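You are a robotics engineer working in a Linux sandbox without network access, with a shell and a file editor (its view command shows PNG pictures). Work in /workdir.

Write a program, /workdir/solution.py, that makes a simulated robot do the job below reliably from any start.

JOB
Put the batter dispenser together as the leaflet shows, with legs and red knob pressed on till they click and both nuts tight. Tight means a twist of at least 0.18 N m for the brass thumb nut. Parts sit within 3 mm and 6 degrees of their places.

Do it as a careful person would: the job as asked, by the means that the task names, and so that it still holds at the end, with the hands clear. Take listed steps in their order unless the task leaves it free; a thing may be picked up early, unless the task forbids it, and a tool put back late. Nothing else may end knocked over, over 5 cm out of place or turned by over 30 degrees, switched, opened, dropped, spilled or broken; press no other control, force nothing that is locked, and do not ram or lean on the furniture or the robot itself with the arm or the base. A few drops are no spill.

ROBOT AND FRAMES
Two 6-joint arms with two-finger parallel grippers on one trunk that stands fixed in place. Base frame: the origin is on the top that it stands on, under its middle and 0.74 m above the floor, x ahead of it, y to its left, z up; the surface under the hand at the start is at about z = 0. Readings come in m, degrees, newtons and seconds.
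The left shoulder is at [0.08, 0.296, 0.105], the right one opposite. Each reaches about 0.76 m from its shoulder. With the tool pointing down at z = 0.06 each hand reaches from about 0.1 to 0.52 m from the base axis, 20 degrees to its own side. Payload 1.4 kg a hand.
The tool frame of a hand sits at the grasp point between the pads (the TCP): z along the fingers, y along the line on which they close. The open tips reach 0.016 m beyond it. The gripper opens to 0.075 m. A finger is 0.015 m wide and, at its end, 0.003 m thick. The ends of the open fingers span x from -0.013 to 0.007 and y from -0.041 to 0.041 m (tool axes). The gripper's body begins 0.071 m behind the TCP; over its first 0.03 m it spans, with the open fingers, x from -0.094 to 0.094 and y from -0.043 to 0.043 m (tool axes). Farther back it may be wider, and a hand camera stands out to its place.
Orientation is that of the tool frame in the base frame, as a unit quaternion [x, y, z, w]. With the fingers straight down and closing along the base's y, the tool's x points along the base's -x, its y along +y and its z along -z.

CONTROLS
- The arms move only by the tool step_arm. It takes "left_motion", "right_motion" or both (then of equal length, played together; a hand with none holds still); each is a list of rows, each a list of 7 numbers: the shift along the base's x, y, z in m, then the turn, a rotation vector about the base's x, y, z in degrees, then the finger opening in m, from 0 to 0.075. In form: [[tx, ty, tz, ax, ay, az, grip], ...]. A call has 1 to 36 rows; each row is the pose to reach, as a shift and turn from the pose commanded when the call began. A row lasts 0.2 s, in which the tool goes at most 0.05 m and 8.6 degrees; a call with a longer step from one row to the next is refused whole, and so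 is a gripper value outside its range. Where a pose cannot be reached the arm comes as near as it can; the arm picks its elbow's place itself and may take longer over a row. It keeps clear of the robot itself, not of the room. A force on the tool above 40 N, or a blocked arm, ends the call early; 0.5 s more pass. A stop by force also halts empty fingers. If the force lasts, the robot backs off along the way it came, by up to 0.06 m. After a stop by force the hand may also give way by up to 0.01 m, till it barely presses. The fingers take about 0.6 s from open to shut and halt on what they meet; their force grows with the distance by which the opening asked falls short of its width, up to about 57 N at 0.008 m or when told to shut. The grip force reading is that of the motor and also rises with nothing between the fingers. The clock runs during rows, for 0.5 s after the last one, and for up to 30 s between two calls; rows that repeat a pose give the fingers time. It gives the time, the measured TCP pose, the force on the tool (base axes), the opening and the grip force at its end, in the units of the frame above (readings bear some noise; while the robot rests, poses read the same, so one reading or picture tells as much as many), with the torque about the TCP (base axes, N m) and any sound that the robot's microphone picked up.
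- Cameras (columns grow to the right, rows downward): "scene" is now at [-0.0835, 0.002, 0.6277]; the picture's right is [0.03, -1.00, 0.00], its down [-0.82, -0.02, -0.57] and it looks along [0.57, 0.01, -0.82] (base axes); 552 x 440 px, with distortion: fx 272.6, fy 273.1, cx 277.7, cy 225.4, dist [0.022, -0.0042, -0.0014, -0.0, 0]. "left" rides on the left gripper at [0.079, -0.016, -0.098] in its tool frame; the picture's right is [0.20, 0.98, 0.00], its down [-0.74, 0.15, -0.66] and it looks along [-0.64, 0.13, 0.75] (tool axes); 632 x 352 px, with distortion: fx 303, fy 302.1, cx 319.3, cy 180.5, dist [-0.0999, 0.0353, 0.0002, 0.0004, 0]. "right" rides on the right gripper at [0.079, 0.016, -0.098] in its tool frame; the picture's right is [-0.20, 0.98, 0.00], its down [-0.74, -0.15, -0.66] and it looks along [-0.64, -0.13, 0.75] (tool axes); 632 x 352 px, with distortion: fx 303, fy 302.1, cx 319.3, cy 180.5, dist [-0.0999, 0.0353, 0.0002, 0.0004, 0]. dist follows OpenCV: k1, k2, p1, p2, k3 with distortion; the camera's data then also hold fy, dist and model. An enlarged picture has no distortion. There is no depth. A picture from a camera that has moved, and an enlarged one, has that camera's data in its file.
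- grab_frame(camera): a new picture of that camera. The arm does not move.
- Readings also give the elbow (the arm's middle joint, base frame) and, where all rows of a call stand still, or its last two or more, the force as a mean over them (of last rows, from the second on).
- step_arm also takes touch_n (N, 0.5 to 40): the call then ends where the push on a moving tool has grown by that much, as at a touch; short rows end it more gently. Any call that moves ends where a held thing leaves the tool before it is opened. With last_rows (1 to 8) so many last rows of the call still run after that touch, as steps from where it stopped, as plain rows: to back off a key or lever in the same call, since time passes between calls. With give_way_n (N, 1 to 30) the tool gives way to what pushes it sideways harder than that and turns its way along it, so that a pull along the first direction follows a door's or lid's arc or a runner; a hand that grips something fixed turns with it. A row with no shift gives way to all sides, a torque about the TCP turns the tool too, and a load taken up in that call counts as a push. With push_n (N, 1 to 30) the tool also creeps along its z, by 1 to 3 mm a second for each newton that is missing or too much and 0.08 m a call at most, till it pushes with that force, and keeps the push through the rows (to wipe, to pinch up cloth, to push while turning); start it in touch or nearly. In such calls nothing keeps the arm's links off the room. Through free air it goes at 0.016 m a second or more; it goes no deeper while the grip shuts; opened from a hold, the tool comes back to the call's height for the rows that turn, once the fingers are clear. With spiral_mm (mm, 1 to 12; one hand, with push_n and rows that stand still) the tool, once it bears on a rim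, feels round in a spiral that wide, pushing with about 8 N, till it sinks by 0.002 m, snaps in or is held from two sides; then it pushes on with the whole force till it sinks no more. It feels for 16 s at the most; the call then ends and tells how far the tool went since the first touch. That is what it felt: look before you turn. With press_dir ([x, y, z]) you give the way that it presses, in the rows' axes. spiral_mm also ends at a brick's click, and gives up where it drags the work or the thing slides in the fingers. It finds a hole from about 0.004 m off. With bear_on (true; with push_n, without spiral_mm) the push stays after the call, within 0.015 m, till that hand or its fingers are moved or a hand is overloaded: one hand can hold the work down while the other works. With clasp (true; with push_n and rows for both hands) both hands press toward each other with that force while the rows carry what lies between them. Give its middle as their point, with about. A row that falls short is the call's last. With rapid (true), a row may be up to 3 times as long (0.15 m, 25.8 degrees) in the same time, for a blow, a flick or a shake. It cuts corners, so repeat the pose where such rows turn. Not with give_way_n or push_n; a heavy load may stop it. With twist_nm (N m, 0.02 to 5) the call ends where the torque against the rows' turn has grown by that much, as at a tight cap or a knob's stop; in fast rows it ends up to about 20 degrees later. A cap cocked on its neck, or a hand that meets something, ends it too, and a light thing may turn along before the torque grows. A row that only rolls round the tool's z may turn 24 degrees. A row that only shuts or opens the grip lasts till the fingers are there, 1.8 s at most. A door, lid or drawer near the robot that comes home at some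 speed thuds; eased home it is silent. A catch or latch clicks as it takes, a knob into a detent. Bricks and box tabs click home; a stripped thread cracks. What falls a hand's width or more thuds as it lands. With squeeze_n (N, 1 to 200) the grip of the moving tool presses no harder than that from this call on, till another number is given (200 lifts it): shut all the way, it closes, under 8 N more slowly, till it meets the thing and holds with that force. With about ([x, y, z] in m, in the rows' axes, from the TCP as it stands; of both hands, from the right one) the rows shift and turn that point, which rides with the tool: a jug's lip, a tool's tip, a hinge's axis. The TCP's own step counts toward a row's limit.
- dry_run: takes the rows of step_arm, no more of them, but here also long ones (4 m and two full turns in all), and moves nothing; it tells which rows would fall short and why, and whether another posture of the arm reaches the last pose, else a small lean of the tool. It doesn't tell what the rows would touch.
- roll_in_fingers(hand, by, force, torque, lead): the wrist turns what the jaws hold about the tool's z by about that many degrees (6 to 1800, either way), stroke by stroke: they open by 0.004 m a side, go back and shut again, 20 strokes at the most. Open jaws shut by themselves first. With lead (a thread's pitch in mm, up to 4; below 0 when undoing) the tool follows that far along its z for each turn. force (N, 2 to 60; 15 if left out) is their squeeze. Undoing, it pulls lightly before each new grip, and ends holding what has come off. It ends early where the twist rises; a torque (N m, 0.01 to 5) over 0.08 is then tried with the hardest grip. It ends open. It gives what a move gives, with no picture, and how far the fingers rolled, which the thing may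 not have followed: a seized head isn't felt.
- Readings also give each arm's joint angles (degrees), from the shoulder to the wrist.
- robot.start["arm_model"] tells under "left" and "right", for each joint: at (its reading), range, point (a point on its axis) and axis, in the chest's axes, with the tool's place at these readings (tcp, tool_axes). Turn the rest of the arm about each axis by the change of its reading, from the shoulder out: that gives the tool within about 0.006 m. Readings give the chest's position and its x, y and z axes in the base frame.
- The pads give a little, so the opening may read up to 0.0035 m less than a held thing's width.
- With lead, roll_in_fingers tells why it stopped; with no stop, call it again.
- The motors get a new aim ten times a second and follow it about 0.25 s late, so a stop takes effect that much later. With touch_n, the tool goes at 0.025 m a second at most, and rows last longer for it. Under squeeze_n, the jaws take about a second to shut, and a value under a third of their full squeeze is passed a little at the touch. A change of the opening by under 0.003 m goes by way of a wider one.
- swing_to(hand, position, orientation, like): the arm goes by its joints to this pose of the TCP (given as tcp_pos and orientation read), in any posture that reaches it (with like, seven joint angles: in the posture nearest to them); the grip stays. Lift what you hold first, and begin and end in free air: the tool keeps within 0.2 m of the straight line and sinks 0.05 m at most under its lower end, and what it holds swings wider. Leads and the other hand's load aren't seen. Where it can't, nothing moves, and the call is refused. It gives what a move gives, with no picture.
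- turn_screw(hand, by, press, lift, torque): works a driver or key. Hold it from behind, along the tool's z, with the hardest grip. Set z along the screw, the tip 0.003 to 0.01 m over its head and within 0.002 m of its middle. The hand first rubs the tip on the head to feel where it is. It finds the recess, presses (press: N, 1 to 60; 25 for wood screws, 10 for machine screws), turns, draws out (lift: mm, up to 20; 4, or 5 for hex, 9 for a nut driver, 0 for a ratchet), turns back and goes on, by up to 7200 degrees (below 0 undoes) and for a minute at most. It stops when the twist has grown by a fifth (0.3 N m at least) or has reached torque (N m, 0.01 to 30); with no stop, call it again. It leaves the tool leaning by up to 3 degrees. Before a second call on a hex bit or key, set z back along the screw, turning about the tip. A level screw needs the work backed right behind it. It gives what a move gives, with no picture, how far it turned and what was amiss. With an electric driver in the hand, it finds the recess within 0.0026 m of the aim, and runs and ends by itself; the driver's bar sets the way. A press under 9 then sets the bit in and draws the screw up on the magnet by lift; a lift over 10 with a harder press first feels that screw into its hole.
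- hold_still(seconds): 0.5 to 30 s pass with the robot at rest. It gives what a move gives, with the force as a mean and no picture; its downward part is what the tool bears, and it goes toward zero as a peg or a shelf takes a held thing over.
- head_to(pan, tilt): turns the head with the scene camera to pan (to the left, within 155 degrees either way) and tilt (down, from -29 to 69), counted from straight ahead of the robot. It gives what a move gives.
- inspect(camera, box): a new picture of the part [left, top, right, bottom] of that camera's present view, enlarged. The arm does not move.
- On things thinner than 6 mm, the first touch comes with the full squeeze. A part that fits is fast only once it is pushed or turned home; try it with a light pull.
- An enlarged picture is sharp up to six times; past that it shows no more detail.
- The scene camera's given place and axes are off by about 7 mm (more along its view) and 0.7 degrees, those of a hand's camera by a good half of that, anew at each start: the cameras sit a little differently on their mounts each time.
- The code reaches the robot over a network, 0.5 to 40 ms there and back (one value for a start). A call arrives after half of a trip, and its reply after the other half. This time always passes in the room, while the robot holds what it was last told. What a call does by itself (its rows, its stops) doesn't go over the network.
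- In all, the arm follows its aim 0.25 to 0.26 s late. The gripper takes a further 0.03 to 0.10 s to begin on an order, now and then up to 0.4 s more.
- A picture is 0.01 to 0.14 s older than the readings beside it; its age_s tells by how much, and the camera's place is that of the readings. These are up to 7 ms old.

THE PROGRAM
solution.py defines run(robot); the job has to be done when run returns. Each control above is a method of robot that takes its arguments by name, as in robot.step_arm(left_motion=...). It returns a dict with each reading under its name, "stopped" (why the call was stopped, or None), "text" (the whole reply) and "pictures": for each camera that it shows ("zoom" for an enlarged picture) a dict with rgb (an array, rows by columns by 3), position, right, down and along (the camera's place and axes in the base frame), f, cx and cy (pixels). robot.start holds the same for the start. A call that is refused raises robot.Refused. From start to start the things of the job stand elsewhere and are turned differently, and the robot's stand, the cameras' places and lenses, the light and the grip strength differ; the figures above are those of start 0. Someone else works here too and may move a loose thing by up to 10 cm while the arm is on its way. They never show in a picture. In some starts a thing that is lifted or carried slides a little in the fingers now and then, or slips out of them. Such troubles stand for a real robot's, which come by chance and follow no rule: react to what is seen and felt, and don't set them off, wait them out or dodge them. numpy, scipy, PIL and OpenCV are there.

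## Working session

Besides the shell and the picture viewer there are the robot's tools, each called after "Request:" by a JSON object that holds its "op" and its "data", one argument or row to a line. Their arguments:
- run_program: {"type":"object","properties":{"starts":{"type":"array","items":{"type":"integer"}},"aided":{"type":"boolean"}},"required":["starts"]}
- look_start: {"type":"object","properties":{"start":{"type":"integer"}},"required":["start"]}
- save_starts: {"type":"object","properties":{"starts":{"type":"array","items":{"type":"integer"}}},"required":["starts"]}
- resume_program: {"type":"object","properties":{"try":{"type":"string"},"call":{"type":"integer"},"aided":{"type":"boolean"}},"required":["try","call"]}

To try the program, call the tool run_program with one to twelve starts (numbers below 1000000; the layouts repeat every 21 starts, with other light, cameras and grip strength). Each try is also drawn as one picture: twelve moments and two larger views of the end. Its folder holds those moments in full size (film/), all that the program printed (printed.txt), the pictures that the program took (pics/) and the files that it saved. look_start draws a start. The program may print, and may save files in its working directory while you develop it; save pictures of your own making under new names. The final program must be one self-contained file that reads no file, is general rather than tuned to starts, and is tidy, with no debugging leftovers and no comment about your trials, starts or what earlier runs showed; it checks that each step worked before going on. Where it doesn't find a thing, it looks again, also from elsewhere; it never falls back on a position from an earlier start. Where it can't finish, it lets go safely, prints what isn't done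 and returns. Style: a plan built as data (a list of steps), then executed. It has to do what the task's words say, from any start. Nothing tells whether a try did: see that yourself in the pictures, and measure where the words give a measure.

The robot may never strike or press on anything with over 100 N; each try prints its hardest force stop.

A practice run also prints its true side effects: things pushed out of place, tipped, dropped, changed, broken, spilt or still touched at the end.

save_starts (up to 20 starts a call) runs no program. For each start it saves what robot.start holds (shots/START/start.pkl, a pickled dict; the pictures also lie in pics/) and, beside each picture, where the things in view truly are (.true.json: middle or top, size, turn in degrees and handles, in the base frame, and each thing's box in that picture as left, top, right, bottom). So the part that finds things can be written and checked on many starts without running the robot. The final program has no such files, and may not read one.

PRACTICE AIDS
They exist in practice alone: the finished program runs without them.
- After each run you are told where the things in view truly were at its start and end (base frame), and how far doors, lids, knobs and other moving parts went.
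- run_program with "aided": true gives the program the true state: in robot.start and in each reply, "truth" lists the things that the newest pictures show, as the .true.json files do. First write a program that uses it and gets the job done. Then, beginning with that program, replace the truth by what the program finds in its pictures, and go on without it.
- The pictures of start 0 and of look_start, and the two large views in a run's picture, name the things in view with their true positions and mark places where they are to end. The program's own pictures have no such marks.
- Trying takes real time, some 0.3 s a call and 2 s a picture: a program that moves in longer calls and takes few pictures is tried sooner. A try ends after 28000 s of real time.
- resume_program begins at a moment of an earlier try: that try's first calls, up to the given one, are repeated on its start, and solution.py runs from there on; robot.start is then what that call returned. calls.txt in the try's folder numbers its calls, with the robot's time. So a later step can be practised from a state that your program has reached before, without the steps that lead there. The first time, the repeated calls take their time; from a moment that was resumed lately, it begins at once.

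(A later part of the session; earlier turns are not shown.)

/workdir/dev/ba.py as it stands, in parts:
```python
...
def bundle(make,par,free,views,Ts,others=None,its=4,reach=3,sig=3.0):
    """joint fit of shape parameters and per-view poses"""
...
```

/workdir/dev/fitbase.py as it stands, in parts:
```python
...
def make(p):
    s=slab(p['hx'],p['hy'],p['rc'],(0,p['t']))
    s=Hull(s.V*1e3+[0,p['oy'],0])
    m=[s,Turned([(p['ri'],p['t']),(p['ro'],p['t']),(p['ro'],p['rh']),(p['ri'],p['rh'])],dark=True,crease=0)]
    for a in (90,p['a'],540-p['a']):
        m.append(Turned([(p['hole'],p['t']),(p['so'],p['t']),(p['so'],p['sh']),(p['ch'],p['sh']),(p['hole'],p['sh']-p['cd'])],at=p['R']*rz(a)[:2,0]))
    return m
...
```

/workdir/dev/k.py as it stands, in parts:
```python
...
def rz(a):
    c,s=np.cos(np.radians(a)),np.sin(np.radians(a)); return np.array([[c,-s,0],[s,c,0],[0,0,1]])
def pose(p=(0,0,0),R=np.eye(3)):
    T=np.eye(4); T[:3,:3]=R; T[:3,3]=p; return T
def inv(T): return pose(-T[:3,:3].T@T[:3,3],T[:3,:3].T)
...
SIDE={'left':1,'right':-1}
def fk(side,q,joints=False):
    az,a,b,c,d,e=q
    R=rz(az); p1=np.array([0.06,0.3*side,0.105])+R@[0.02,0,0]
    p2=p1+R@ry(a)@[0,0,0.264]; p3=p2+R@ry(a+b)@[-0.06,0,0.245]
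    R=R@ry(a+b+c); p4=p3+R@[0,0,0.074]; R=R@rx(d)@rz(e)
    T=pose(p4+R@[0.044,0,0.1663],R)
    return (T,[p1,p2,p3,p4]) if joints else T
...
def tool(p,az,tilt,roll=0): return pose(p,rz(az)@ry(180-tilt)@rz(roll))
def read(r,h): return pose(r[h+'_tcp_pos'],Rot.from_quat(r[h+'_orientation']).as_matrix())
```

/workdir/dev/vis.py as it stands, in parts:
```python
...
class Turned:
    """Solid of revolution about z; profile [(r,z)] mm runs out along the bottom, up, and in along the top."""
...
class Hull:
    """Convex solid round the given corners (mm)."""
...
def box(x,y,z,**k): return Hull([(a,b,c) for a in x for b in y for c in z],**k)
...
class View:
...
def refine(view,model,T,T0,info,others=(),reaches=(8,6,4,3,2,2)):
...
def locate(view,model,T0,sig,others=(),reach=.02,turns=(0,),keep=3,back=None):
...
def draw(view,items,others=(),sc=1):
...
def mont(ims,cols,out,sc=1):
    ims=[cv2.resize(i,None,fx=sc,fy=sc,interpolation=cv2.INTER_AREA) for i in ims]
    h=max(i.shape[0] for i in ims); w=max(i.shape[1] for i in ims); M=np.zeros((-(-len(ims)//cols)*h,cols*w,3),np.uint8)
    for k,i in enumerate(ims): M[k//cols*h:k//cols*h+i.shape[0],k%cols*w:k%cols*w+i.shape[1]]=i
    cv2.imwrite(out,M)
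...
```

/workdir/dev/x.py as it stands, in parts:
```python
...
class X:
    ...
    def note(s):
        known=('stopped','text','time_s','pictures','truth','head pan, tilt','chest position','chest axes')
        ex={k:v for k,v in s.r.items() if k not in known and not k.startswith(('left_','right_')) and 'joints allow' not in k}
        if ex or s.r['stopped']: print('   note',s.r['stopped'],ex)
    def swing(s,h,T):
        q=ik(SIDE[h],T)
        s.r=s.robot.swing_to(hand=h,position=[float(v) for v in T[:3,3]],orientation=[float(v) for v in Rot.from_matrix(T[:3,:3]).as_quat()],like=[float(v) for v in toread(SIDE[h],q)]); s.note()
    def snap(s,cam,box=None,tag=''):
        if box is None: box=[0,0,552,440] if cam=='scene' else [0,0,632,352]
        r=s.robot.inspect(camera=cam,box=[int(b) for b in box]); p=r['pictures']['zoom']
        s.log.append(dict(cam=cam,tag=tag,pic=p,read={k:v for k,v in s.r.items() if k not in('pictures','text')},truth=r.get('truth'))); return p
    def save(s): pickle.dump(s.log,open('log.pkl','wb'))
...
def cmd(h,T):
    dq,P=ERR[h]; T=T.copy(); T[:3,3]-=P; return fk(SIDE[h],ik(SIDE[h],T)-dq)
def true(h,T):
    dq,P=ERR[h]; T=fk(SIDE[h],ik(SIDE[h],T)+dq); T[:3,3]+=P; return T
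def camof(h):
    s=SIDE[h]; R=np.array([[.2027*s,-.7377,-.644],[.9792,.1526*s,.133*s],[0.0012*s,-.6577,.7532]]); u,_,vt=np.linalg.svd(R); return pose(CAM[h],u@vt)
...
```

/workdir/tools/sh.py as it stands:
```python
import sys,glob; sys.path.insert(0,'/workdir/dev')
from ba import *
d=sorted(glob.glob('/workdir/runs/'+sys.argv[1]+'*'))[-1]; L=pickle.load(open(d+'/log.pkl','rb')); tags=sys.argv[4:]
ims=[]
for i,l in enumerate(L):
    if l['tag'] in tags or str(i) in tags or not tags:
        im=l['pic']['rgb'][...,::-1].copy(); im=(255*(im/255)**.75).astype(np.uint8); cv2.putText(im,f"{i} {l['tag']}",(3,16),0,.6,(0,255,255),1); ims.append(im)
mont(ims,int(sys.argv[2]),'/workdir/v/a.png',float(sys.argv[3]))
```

View /workdir/v/b.png

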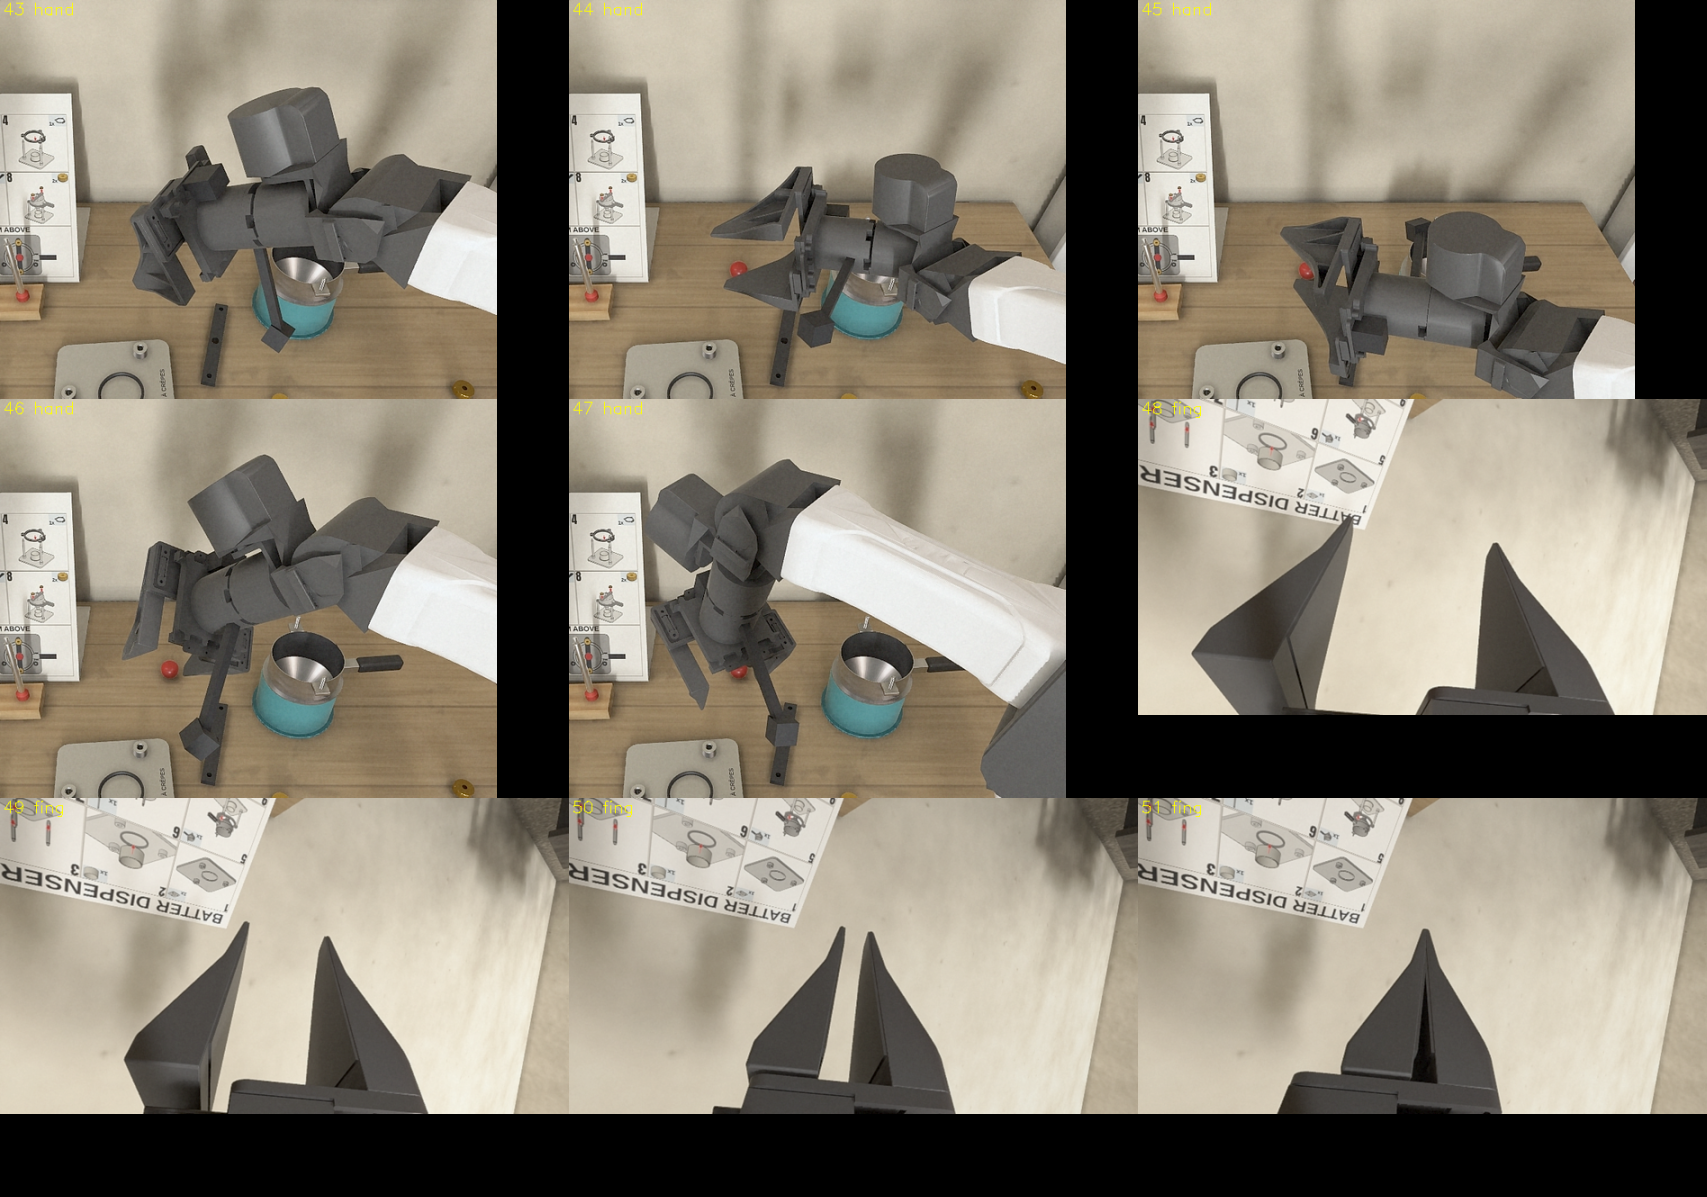

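```bash
cd /workdir
cat > dev/fitparts.py <<'E'
from ba import *
from x import true,camof
L=pickle.load(open('runs/006_start16/log.pkl','rb'))
def run(tag,make,par,fixed,W,sig=(20,20,20,2,2,2),reach=.02,turns=(0,),show=2,reaches=(6,4,3)):
    ls=[l for l in L if l['tag'] in tag]; views=[View(l['pic']) for l in ls]; M=make(par)
    Ts=[locate(v,M,inv(true(l['cam'],read(l['read'],l['cam']))@camof(l['cam']))@W,sig,reach=reach,turns=turns)[0] for v,l in zip(views,ls)]
    for r in reaches: par,Ts=bundle(make,par,[k for k in par if k not in fixed],views,Ts,its=3,reach=r)
    M=make(par); return [draw(v,[(M,T)]) for v,T in list(zip(views,Ts))[:show]]
def ring(p):
    m=[Turned([(p['ri'],0),(p['ro'],0),(p['ro'],p['h']),(p['ri'],p['h'])],dark=True)]
    for a in (90,205,335): m.append(Turned([(p['hole'],0),(p['br'],0),(p['br'],p['bh']),(p['hole'],p['bh'])],at=70*rz(a)[:2,0],dark=True))
    m.append(box((p['x0'],p['x1']),(-p['y1'],p['y1']),(0,p['fh']),dark=True))
    for s in (1,-1): m.append(Hull([(x,s*y,z) for x in (p['x0'],p['x1']) for y,z in ((p['y0'],p['fh']),(p['y1'],p['fh']),(p['y1'],28),(p['y2'],28),(p['y0'],p['z2']))],dark=True))
    return m
def funnel(p):
    m=[Turned([(p['rr']-3,0),(p['rf'],0),(p['rf'],3),(p['rr'],3.01),(p['rr'],75),(p['rr']-3,75)]),
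       Turned([(p['ro']-1,75),(p['fl'],75),(p['fl'],p['flz']),(p['ro'],p['flz']+.01),(p['ro'],p['top']),(p['ro']-1,p['top'])])]
    for s in (1,-1):
        m.append(box((-p['ex'],p['ex']),(s*p['ro'],s*71),(p['ez0'],p['ez1'])))
        m.append(Turned([(0,p['ez1']),(p['sr'],p['ez1']),(p['sr'],p['st']-2.5),(p['sr']-1.5,p['st']),(0,p['st'])],at=(0,s*p['sy'])))
    m.append(box((p['ro'],p['hx0']),(-p['ny'],p['ny']),(p['nz0'],p['nz1'])))
    m.append(Hull([(x,s*y,z) for x in (p['hx0'],p['hx1']) for s in (1,-1) for y,z in ((p['hy']-3,p['hz0']),(p['hy'],p['hz0']+3),(p['hy'],p['hz1']-3),(p['hy']-3,p['hz1']))],dark=True,crease=0))
    return m
ims=run(['ring'],ring,dict(ri=51,ro=60,h=12,hole=4.8,br=10,bh=14,x0=62,x1=76,y0=10,y1=17,y2=13,z2=22,fh=10),[],pose([.246,.305,0],rz(-60))@pose([-.001,-.008,0]),turns=(-3,0,3))
ims+=run(['funnel'],funnel,dict(rr=58,rf=64,ro=49,fl=58,flz=77,top=113,ex=10,ez0=110,ez1=114,sr=3,st=137,sy=61,hx0=78,hx1=149,ny=8,nz0=86,nz1=98,hy=11,hz0=82,hz1=102),['rf'],pose([.427,-.203,0],rz(-79)),turns=(-3,0,3),show=4)
ims+=run(['bar'],lambda p:[box((-71,71),(-p['y'],p['y']),(0,p['h']),dark=True)]+[Turned([(r,p['h']-.01),(r+.01,p['h']-.01),(r+.01,p['h']+.01),(r,p['h']+.01)],at=(x,0)) for x,r in((0,p['r0']),(p['x'],p['r1']),(-p['x'],p['r1']))],dict(y=10,h=10,r0=6,r1=4,x=61),[],pose([.361,-.078,0],rz(167)),show=1)
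ims+=run(['cup'],lambda p:[Turned([(0,0),(p['r0'],0),(27,p['h']),(p['ri'],p['h']),(p['ri']-.1,3),(0,3)])],dict(r0=27,h=36,ri=24.5),[],pose([.344,.543,0]),show=1)
ims+=run(['nut'],lambda p:[Turned([(p['ri'],0),(p['r'],0),(p['r'],p['h']),(p['ri'],p['h'])])],dict(r=12.8,h=13,ri=3.3),['r'],pose([.26,-.158,0]),show=1)
mont(ims,3,'v/a.png')
E
python3 dev/fitparts.py
```

```text
ri=52.75(0.03), ro=61.43(0.04), h=10.62(0.04), hole=4.56(0.06), br=10.13(0.03), bh=11.69(0.07), x0=61.83(0.06), x1=75.86(0.05), y0=10.32(0.12), y1=16.03(0.05), y2=15.52(0.09), z2=19.03(0.38), fh=7.98(0.16)
ri=53.14(0.03), ro=61.81(0.04), h=10.59(0.04), hole=4.60(0.05), br=10.26(0.03), bh=11.30(0.06), x0=62.09(0.07), x1=75.81(0.05), y0=10.51(0.16), y1=16.01(0.06), y2=15.97(0.06), z2=16.47(0.48), fh=7.15(0.23)
ri=53.16(0.03), ro=61.82(0.04), h=10.72(0.05), hole=4.65(0.05), br=10.27(0.03), bh=11.28(0.06), x0=62.16(0.07), x1=75.79(0.05), y0=10.50(0.18), y1=15.96(0.05), y2=16.05(0.07), z2=16.22(1.23), fh=6.40(0.28)
rr=57.87(0.05), ro=51.07(0.05), fl=59.01(0.05), flz=75.25(0.06), top=114.83(0.06), ex=9.77(0.10), ez0=110.76(0.15), ez1=114.94(0.09), sr=3.81(0.09), st=138.55(0.17), sy=64.57(0.31), hx0=78.23(0.23), hx1=152.62(0.35), ny=9.95(0.21), nz0=87.96(0.16), nz1=98.26(0.15), hy=13.11(0.38), hz0=84.75(0.26), hz1=102.15(0.22)
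rr=57.98(0.05), ro=51.26(0.05), fl=59.05(0.06), flz=75.08(0.05), top=115.01(0.06), ex=9.52(0.11), ez0=110.93(0.15), ez1=115.13(0.09), sr=4.24(0.10), st=139.00(0.19), sy=66.02(0.33), hx0=78.18(0.27), hx1=153.29(0.45), ny=10.53(0.24), nz0=88.41(0.17), nz1=97.87(0.15), hy=15.07(0.45), hz0=86.38(0.28), hz1=101.54(0.24)
rr=58.13(0.05), ro=51.29(0.05), fl=58.83(0.06), flz=75.13(0.05), top=115.31(0.06), ex=9.61(0.12), ez0=111.16(0.15), ez1=115.48(0.09), sr=4.49(0.10), st=139.50(0.19), sy=66.54(0.33), hx0=78.27(0.27), hx1=153.52(0.52), ny=10.90(0.25), nz0=88.78(0.17), nz1=97.85(0.15), hy=16.26(0.47), hz0=87.43(0.28), hz1=101.36(0.26)
y=9.90(0.04), h=9.78(0.07), r0=5.39(0.05), r1=3.40(0.04), x=61.14(0.07)
y=9.90(0.04), h=9.78(0.07), r0=5.38(0.05), r1=3.40(0.03), x=61.13(0.07)
y=9.90(0.04), h=9.78(0.07), r0=5.39(0.05), r1=3.40(0.04), x=61.13(0.07)
r0=26.96(0.04), h=34.72(0.06), ri=23.81(0.02)
r0=26.96(0.04), h=34.69(0.06), ri=23.81(0.02)
r0=26.96(0.04), h=34.67(0.06), ri=23.81(0.02)
h=12.79(0.05), ri=3.41(0.02)
h=12.81(0.05), ri=3.41(0.02)
h=12.85(0.06), ri=3.41(0.02)
```

View /workdir/v/a.png

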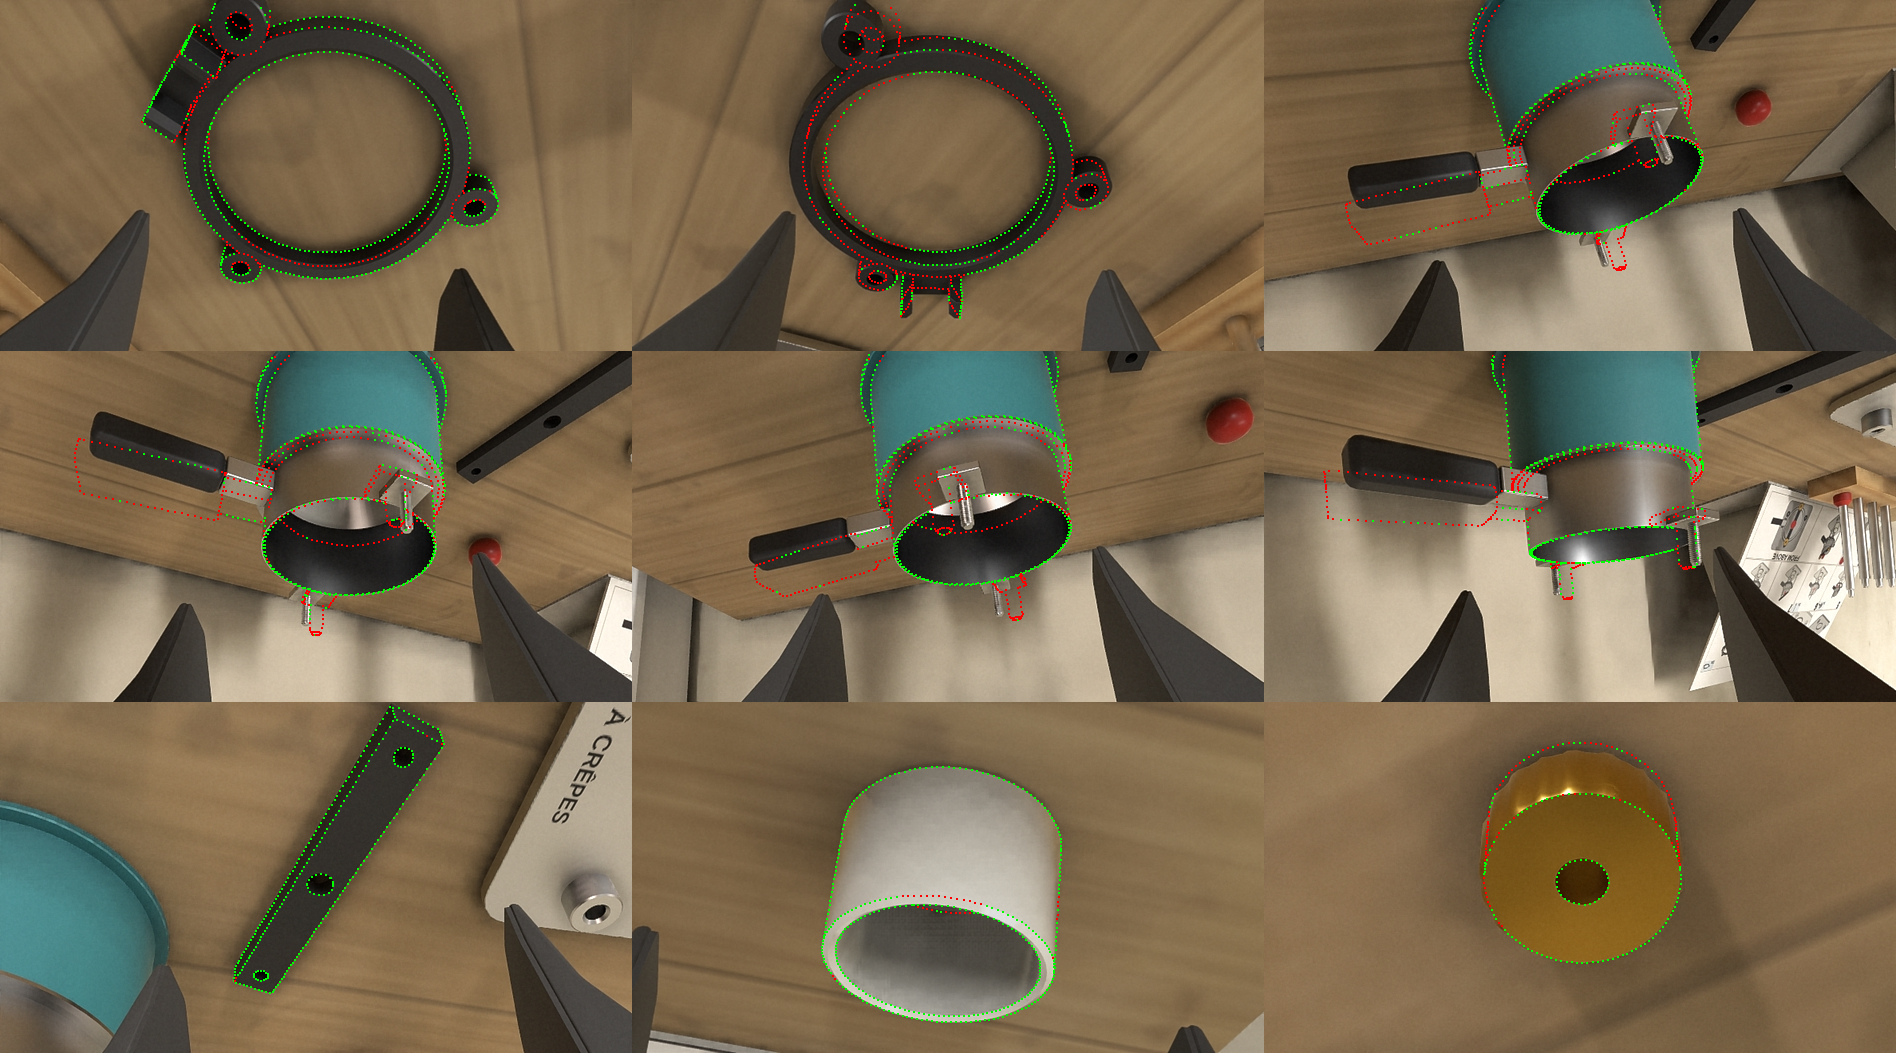

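```bash
cd /workdir && python3 - <<'E'
s=open('dev/fitparts.py').read()
s=s[:s.index("ims=run(['ring']")]
open('dev/fitparts.py','w').write(s.replace("    M=make(par); return","    print([round(refine(v,make(par),T,T,np.eye(6)*1e3)[1],2) for v,T in zip(views,Ts)])\n    M=make(par); return").replace("for r in reaches: par,Ts","for r in reaches:\n        Ts=[locate(v,make(par),T,sig,reach=.01,turns=turns,keep=6)[0] for v,T in zip(views,Ts)]\n        par,Ts"))
E
cat > /tmp/f.py <<'E'
import sys; sys.path.insert(0,'/workdir/dev')
from fitparts import *
ims=run(['ring'],ring,dict(ri=53.2,ro=61.8,h=11,hole=4.6,br=10.2,bh=12,x0=62,x1=76,y0=10,y1=16,y2=13,z2=22,fh=10),[],pose([.246,.305,0],rz(-60))@pose([-.001,-.008,0]),turns=(-6,-3,0,3,6),reaches=(4,3))
ims+=run(['funnel'],funnel,dict(rr=58,rf=64,ro=51,fl=59,flz=76,top=115,ex=10,ez0=111,ez1=115,sr=3,st=137,sy=61,hx0=78,hx1=149,ny=8,nz0=86,nz1=98,hy=11,hz0=82,hz1=102),['rf'],pose([.427,-.203,0],rz(-89)),turns=(-3,0,3),show=4,reaches=(6,3))
mont(ims,3,'v/b.png',.9)
E
python3 /tmp/f.py
cat > solution.py <<'E'
import sys; sys.path.insert(0,'/workdir/dev')
from x import *
def run(robot):
    x=X(robot)
    def go(h,T,**k): return x.go(h,cmd(h,T),**k)
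    def F(h,t): x.r=robot.hold_still(seconds=1); print(t,x.r[h+'_mean force'],x.r[h+'_ft_torque'],x.r[h+'_gripper_width'],x.r[h+'_grasp_force'],true(h,x.T(h))[:3,3].round(4))
    up=lambda T,d:pose([0,0,d])@T
    x.swing('left',tool([.3,.35,.28],0,45)); x.swing('right',tool([.3,-.35,.28],0,45))
    for h in SIDE:
        for g in (.075,.03):
            x.go(h,x.T(h),grip=g); x.r=robot.hold_still(seconds=.5); x.snap(h,[190,90,450,235],tag='fing')
    x.r=robot.head_to(pan=0,tilt=45)
    def show(h,tag,T,size=50,dz=0,cam='scene'):
        go(h,T); F(h,tag); p=x.robot.grab_frame(camera='scene')['pictures']['scene']; d=T[:3,3]+[0,0,dz]-p['position']
        u,v=p['cx']+p['f']*(d@p['right'])/(d@p['along']),p['cy']+p['f']*(d@p['down'])/(d@p['along']); x.snap('scene',[u-size,v-size*.8,u+size,v+size*.8],tag=tag)
        x.snap(h,[130,0,500,206],tag=tag)
    # base: by the seat ring
    h='left'; T=tool([.2727,.058,.0275],-48,0)
    go(h,up(T,.13),grip=.075); go(h,T); F(h,'at ring'); go(h,T,grip=0); F(h,'shut'); x.snap(h,None,tag='base'); go(h,up(T,.03)); F(h,'lift'); x.snap('scene',[200,200,340,320],tag='base'); print([t for t in x.log[-1]['truth'] if 'base' in t['name']])
    T2=tool([.21,.03,.0275],-88,0); go(h,up(T2,.03)); go(h,T2); F(h,'down'); go(h,T2,grip=.075); go(h,up(T2,.13))
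    # leg
    for tag,P in (('leg',[.431,.269,.11]),('plunger',[.433,.221,.12])):
        T=tool(P,0,35); go(h,tool([.3,.25,.22],0,35),grip=.03); go(h,up(T,.07)); go(h,T); go(h,T,grip=0); F(h,'shut'); go(h,up(T,.07))
        show(h,tag,tool([.3,.1,.25],-20,35),dz=-.05); show(h,tag,tool([.3,.1,.25],-20,75),dz=-.05); go(h,up(T,.07)); go(h,up(T,.02)); go(h,T,touch_n=8); go(h,true(h,x.T(h)),grip=.03); go(h,up(T,.07))
    go(h,tool([.3,.35,.28],0,45))
    h='right'; T=tool([.421,-.199,.11],15,25)@pose([0,0.05,0]); T=tool(np.array([.421,-.199,.113])+rz(15-90+30)@[.05,0,0],15+30,25)
    go(h,tool([.3,-.3,.28],0,45),grip=.03); go(h,up(T,.08)); go(h,T); go(h,T,grip=0); F(h,'shut'); go(h,up(T,.1)); 
    show(h,'funnel',tool([.3,-.1,.28],45,25+10),70,dz=-.04); show(h,'funnel',tool([.3,-.1,.28],45,70),70,dz=-.04)
    x.swing('left',tool([.2,.2,.2],-70,60)); x.r=robot.hold_still(seconds=.5); x.snap('left',None,tag='funnel'); show(h,'funnel',tool([.3,-.1,.28],45,25+10),70,dz=-.04); x.snap('left',None,tag='funnel')
    x.save()
E
```

```text
ri=53.19(0.03), ro=61.85(0.03), h=10.56(0.04), hole=4.60(0.05), br=10.28(0.03), bh=11.30(0.06), x0=62.09(0.06), x1=75.80(0.05), y0=10.22(0.11), y1=15.82(0.05), y2=12.92(0.10), z2=24.07(0.36), fh=10.93(0.12)
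ri=53.18(0.03), ro=61.85(0.04), h=10.61(0.05), hole=4.65(0.05), br=10.29(0.03), bh=11.23(0.06), x0=62.14(0.07), x1=75.79(0.05), y0=10.21(0.11), y1=15.82(0.05), y2=12.93(0.11), z2=24.13(0.36), fh=10.99(0.13)
[np.float64(0.63), np.float64(0.66), np.float64(0.64), np.float64(0.6), np.float64(0.65), np.float64(0.66), np.float64(0.65), np.float64(0.57)]
rr=57.95(0.05), ro=51.34(0.04), fl=59.12(0.05), flz=75.11(0.05), top=115.01(0.06), ex=9.81(0.05), ez0=110.58(0.08), ez1=114.88(0.07), sr=2.72(0.04), st=137.79(0.09), sy=60.96(0.11), hx0=79.79(0.11), hx1=146.93(0.12), ny=3.30(0.23), nz0=84.42(0.42), nz1=97.31(0.14), hy=9.21(0.22), hz0=78.48(0.14), hz1=102.67(0.17)
rr=58.18(0.05), ro=51.44(0.05), fl=58.96(0.06), flz=75.12(0.05), top=115.38(0.06), ex=9.86(0.05), ez0=110.86(0.08), ez1=115.26(0.07), sr=2.87(0.04), st=138.07(0.09), sy=61.04(0.12), hx0=79.82(0.13), hx1=147.27(0.13), ny=2.87(0.29), nz0=84.39(0.49), nz1=97.59(0.15), hy=9.14(0.25), hz0=78.62(0.15), hz1=102.61(0.19)
[np.float64(0.58), np.float64(0.55), np.float64(0.58), np.float64(0.59), np.float64(0.59), np.float64(0.59), np.float64(0.61), np.float64(0.57), np.float64(0.59), np.float64(0.62)]
```

Request:
{"op": "run_program", "data": {
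  "starts": [16],
  "aided": true
}}

```text
start 16: the program ran to its end; ended at 101 s after 97 calls; force stops 1, the hardest at 40 N; side effects: doser funnel is still touched; picture: runs/007_start16/film.png
truly, at the start (base frame, m): dispenser base middle [0.272, 0.068, 0.012], turned 4.0 degrees; drip cup middle [0.344, 0.543, 0.018], turned -35.0 degrees; carrier ring middle [0.246, 0.305, 0.014], turned -60.0 degrees; batter funnel middle [0.421, -0.244, 0.07], turned -90.0 degrees; valve plunger middle [0.433, 0.221, 0.078], turned -88.0 degrees; guide bar middle [0.361, -0.078, 0.005], turned 167.0 degrees; dispenser leg middle [0.428, 0.365, 0.075], turned -88.0 degrees; dispenser leg middle [0.43, 0.317, 0.075], turned -88.0 degrees; dispenser leg middle [0.431, 0.269, 0.075], turned -88.0 degrees; brass thumb nut middle [0.26, -0.158, 0.007], turned -146.0 degrees; brass thumb nut middle [0.281, -0.413, 0.007], turned 140.0 degrees; red plunger knob middle [0.501, -0.012, 0.013], turned 92.0 degrees; drying block middle [0.431, 0.293, 0.011], turned -88.0 degrees; funnel rest middle [0.421, -0.199, 0.038], turned -80.0 degrees; dispenser leaflet middle [0.579, 0.35, 0.133], turned -90.0 degrees
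truly, at the end (base frame, m): dispenser base middle [0.272, 0.068, 0.012], turned 4.0 degrees; drip cup middle [0.344, 0.543, 0.018], turned -35.0 degrees; carrier ring middle [0.246, 0.305, 0.014], turned -60.0 degrees; batter funnel middle [0.265, -0.096, 0.244], turned -98.0 degrees; valve plunger middle [0.427, 0.223, 0.078], turned -89.0 degrees; guide bar middle [0.361, -0.078, 0.005], turned 167.0 degrees; dispenser leg middle [0.427, 0.366, 0.075], turned -90.0 degrees; dispenser leg middle [0.427, 0.318, 0.075], turned -90.0 degrees; dispenser leg middle [0.428, 0.27, 0.075], turned -88.0 degrees; brass thumb nut middle [0.26, -0.158, 0.007], turned -146.0 degrees; brass thumb nut middle [0.281, -0.413, 0.007], turned 140.0 degrees; red plunger knob middle [0.501, -0.012, 0.013], turned 92.0 degrees; funnel rest middle [0.424, -0.192, 0.038], turned -88.0 degrees; drying block middle [0.427, 0.294, 0.011], turned -90.0 degrees; dispenser leaflet middle [0.579, 0.35, 0.133], turned -90.0 degrees
0 N'}
leg [0.94, -0.44, 0.67] [-0.02, 0.08, 0.0] 0.0106 57.8 [0.3003 0.0982 0.2483]
   note None {'stops so far': '1, the hardest at 40 N'}
   note None {'stops so far': '1, the hardest at 40 N'}
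   note stopped in row 1 (left hand): the force on the tool changed by as much as was asked; the commanded pose now lies on the row's line, as far along as the tool got {'stops so far': '1, the hardest at 40 N', 'stopped in row 1 (left hand)': "the force on the tool changed by as much as was asked; the commanded pose now lies on the row's line, as far along as the tool got"}
   note None {'stops so far': '1, the hardest at 40 N'}
   note None {'stops so far': '1, the hardest at 40 N'}
   note None {'stops so far': '1, the hardest at 40 N'}
   note None {'stops so far': '1, the hardest at 40 N'}
   note None {'stops so far': '1, the hardest at 40 N'}
   note None {'stops so far': '1, the hardest at 40 N'}
shut [-1.07, -0.19, 1.57] [0.03, 0.05, 0.02] 0.0086 57.7 [0.4354 0.2201 0.1235]
   note None {'stops so far': '1, the hardest at 40 N'}
   note None {'stops so far': '1, the hardest at 40 N'}
plunger [0.57, 0.29, -0.39] [-0.06, -0.03, -0.02] 0.0086 57.4 [0.3021 0.0991 0.2471]
   note None {'stops so far': '1, the hardest at 40 N'}
plunger [0.66, -0.43, 0.74] [0.0, 0.03, 0.0] 0.0086 58.3 [0.299  0.1003 0.2498]
   note None {'stops so far': '1, the hardest at 40 N'}
   note None {'stops so far': '1, the hardest at 40 N'}
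   note None {'stops so far': '1, the hardest at 40 N'}
   note None {'stops so far': '1, the hardest at 40 N'}
   note None {'stops so far': '1, the hardest at 40 N'}
   note None {'stops so far': '1, the hardest at 40 N'}
   note None {'stops so far': '1, the hardest at 40 N'}
   note None {'stops so far': '1, the hardest at 40 N'}
   note None {'stops so far': '1, the hardest at 40 N'}
   note None {'stops so far': '1, the hardest at 40 N'}
shut [1.68, 0.08, -0.12] [-0.1, 0.02, 0.0] 0.0035 58.7 [ 0.456  -0.2341  0.111 ]
   note None {'stops so far': '1, the hardest at 40 N'}
   note None {'stops so far': '1, the hardest at 40 N'}
funnel [1.35, 0.51, -2.44] [-0.01, -0.1, 0.04] 0.0035 58.2 [ 0.2997 -0.1008  0.2765]
   note None {'stops so far': '1, the hardest at 40 N'}
funnel [0.09, 0.88, -2.11] [-0.18, -0.05, -0.04] 0.0035 57.9 [ 0.298  -0.1029  0.2651]
   note None {'stops so far': '1, the hardest at 40 N'}
   note None {'stops so far': '1, the hardest at 40 N'}
funnel [-0.65, -0.9, -5.01] [0.0, -0.09, 0.0] 0.0035 58.1 [ 0.2996 -0.0995  0.2942]
```

```bash
cd /workdir && cat runs/007*/printed.txt; python3 tools/sh.py 007 5 0.6
```

```text
   note None {'left hand out of reach, approached as far as the arm can': 'row 9 (row 9: joint 4 at its end (1 is at the shoulder); short by 0.01 m and 3.0 degrees)'}
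at ring [0.36, 0.0, 0.58] [0.06, 0.01, 0.01] 0.0746 0.0 [0.2725 0.0575 0.0294]
shut [-0.54, 0.68, 2.0] [-0.03, -0.01, 0.03] 0.0626 57.6 [0.2709 0.0559 0.0288]
   note stopped in row 2 (left hand): the force on the tool passed its limit at 40 N (the readings are from after the stop); the commanded pose is now the measured one {'stops so far': '1, the hardest at 40 N', 'stopped in row 2 (left hand)': 'the force on the tool passed its limit at 40 N (the readings are from after the stop); the commanded pose is now the measured one'}
lift [-0.54, 0.39, -0.02] [0.02, -0.02, -0.02] 0.0 44.3 [0.2712 0.0569 0.032 ]
[{'name': 'dispenser base', 'centre': [0.272, 0.068, 0.012], 'size': [0.172, 0.164, 0.024], 'yaw': 4.0, 'tilt': 0, 'foot_top_z': [0.0, 0.024]}]
   note None {'stops so far': '1, the hardest at 40 N'}
   note None {'stops so far': '1, the hardest at 40 N'}
down [1.44, -3.25, 7.24] [-0.04, 0.11, 0.02] 0.0 44.3 [0.2093 0.0305 0.0398]
   note None {'stops so far': '1, the hardest at 40 N'}
   note None {'left hand out of reach, approached as far as the arm can': 'row 4 (row 4: joint 4 at its end (1 is at the shoulder); short by 0.005 m and 0.0 degrees)', 'stops so far': '1, the hardest at 40 N'}
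   note None {'stops so far': '1, the hardest at 40 N'}
   note None {'stops so far': '1, the hardest at 40 N'}
   note None {'stops so far': '1, the hardest at 40 N'}
   note None {'stops so far': '1, the hardest at 40 N'}
shut [0.82, -0.51, 2.58] [0.0, 0.08, 0.02] 0.0106 58.1 [0.4336 0.2674 0.1138]
   note None {'stops so far': '1, the hardest at 40 N'}
   note None {'stops so far': '1, the hardest at 40 N'}
leg [-0.82, 0.89, -1.68] [-0.01, 0.02, 0.0] 0.0106 58.1 [0.3023 0.1028 0.2509]
   note None {'stops so far': '1, the hardest at 40 N'}
leg [0.94, -0.44, 0.67] [-0.02, 0.08, 0.0] 0.0106 57.8 [0.3003 0.0982 0.2483]
   note None {'stops so far': '1, the hardest at 40 N'}
   note None {'stops so far': '1, the hardest at 40 N'}
   note stopped in row 1 (left hand): the force on the tool changed by as much as was asked; the commanded pose now lies on the row's line, as far along as the tool got {'stops so far': '1, the hardest at 40 N', 'stopped in row 1 (left hand)': "the force on the tool changed by as much as was asked; the commanded pose now lies on the row's line, as far along as the tool got"}
   note None {'stops so far': '1, the hardest at 40 N'}
   note None {'stops so far': '1, the hardest at 40 N'}
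   note None {'stops so far': '1, the hardest at 40 N'}
   note None {'stops so far': '1, the hardest at 40 N'}
   note None {'stops so far': '1, the hardest at 40 N'}
   note None {'stops so far': '1, the hardest at 40 N'}
shut [-1.07, -0.19, 1.57] [0.03, 0.05, 0.02] 0.0086 57.7 [0.4354 0.2201 0.1235]
   note None {'stops so far': '1, the hardest at 40 N'}
   note None {'stops so far': '1, the hardest at 40 N'}
plunger [0.57, 0.29, -0.39] [-0.06, -0.03, -0.02] 0.0086 57.4 [0.3021 0.0991 0.2471]
   note None {'stops so far': '1, the hardest at 40 N'}
plunger [0.66, -0.43, 0.74] [0.0, 0.03, 0.0] 0.0086 58.3 [0.299  0.1003 0.2498]
   note None {'stops so far': '1, the hardest at 40 N'}
   note None {'stops so far': '1, the hardest at 40 N'}
   note None {'stops so far': '1, the hardest at 40 N'}
   note None {'stops so far': '1, the hardest at 40 N'}
   note None {'stops so far': '1, the hardest at 40 N'}
   note None {'stops so far': '1, the hardest at 40 N'}
   note None {'stops so far': '1, the hardest at 40 N'}
   note None {'stops so far': '1, the hardest at 40 N'}
   note None {'stops so far': '1, the hardest at 40 N'}
   note None {'stops so far': '1, the hardest at 40 N'}
shut [1.68, 0.08, -0.12] [-0.1, 0.02, 0.0] 0.0035 58.7 [ 0.456  -0.2341  0.111 ]
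   note None {'stops so far': '1, the hardest at 40 N'}
   note None {'stops so far': '1, the hardest at 40 N'}
funnel [1.35, 0.51, -2.44] [-0.01, -0.1, 0.04] 0.0035 58.2 [ 0.2997 -0.1008  0.2765]
   note None {'stops so far': '1, the hardest at 40 N'}
funnel [0.09, 0.88, -2.11] [-0.18, -0.05, -0.04] 0.0035 57.9 [ 0.298  -0.1029  0.2651]
   note None {'stops so far': '1, the hardest at 40 N'}
   note None {'stops so far': '1, the hardest at 40 N'}
funnel [-0.65, -0.9, -5.01] [0.0, -0.09, 0.0] 0.0035 58.1 [ 0.2996 -0.0995  0.2942]
```

View /workdir/v/a.png

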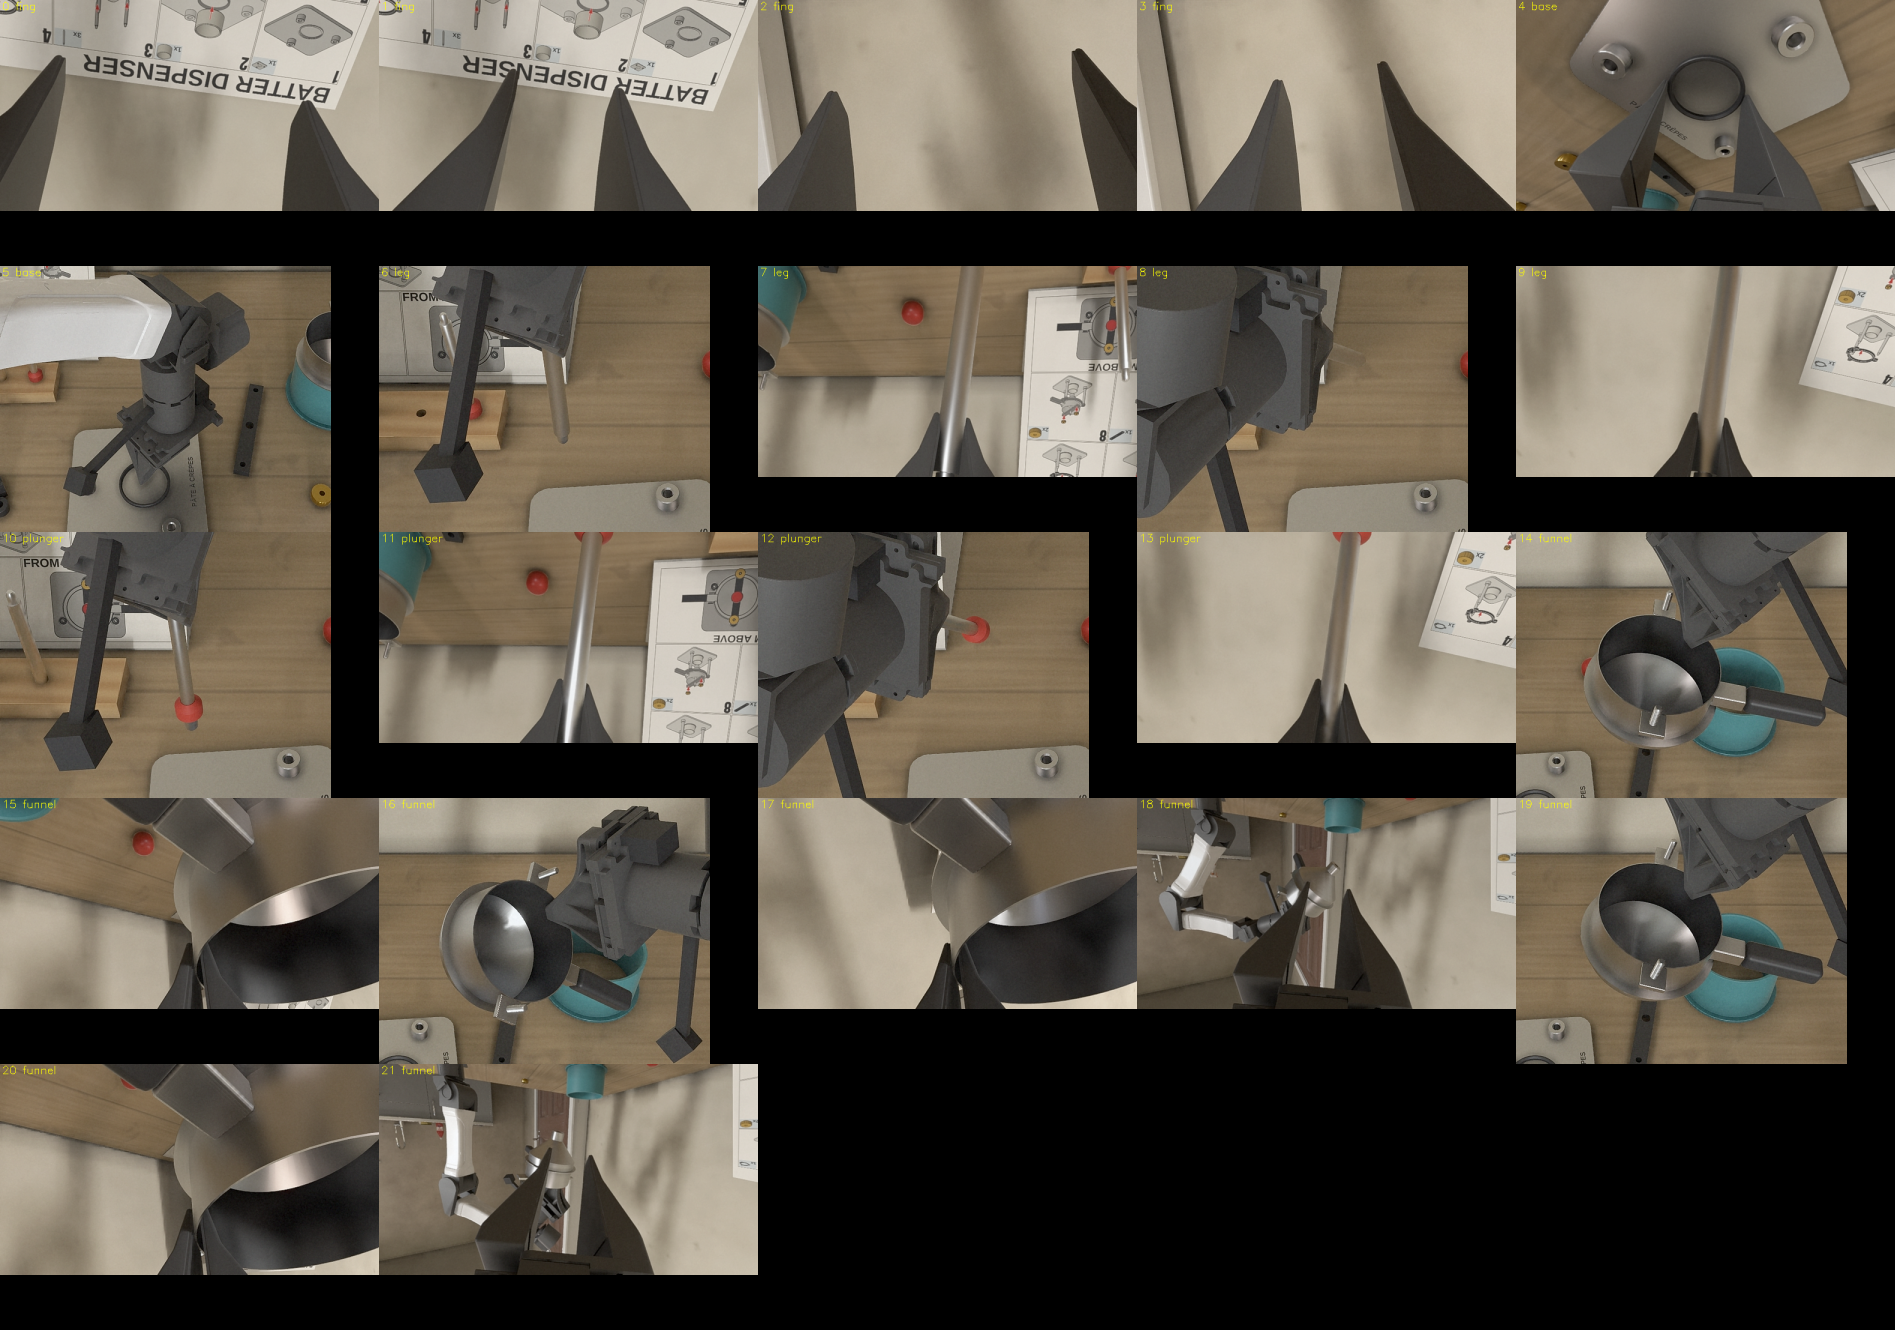

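```bash
cd /workdir && sed -i "s/known=('stopped',/known=('stops so far','stopped',/" dev/x.py
python3 - <<'E'
import sys; sys.path.insert(0,'/workdir/dev')
from ba import *
L=pickle.load(open('runs/006_start16/log.pkl','rb')); L2=pickle.load(open('runs/007_start16/log.pkl','rb'))
ims=[]
for l in (L[48],L[51],L[52],L2[2]):
    im=(255*(l['pic']['rgb'][...,::-1]/255)**.5).astype(np.uint8); im=cv2.resize(im,None,fx=1.4,fy=1.4,interpolation=cv2.INTER_CUBIC)
    for u in range(0,632,50):
        for v in range(0,352,50): cv2.circle(im,(int(u*1.4),int(v*1.4)),1,(0,0,255),-1)
    ims.append(im); print(l['pic']['f'],l['pic']['cx'],l['pic']['cy'])
mont(ims,2,'v/a.png')
E
```

```text
280.6 319.7 180.0
280.6 319.7 180.0
280.6 319.7 180.0
713.6 314.3 219.6
```

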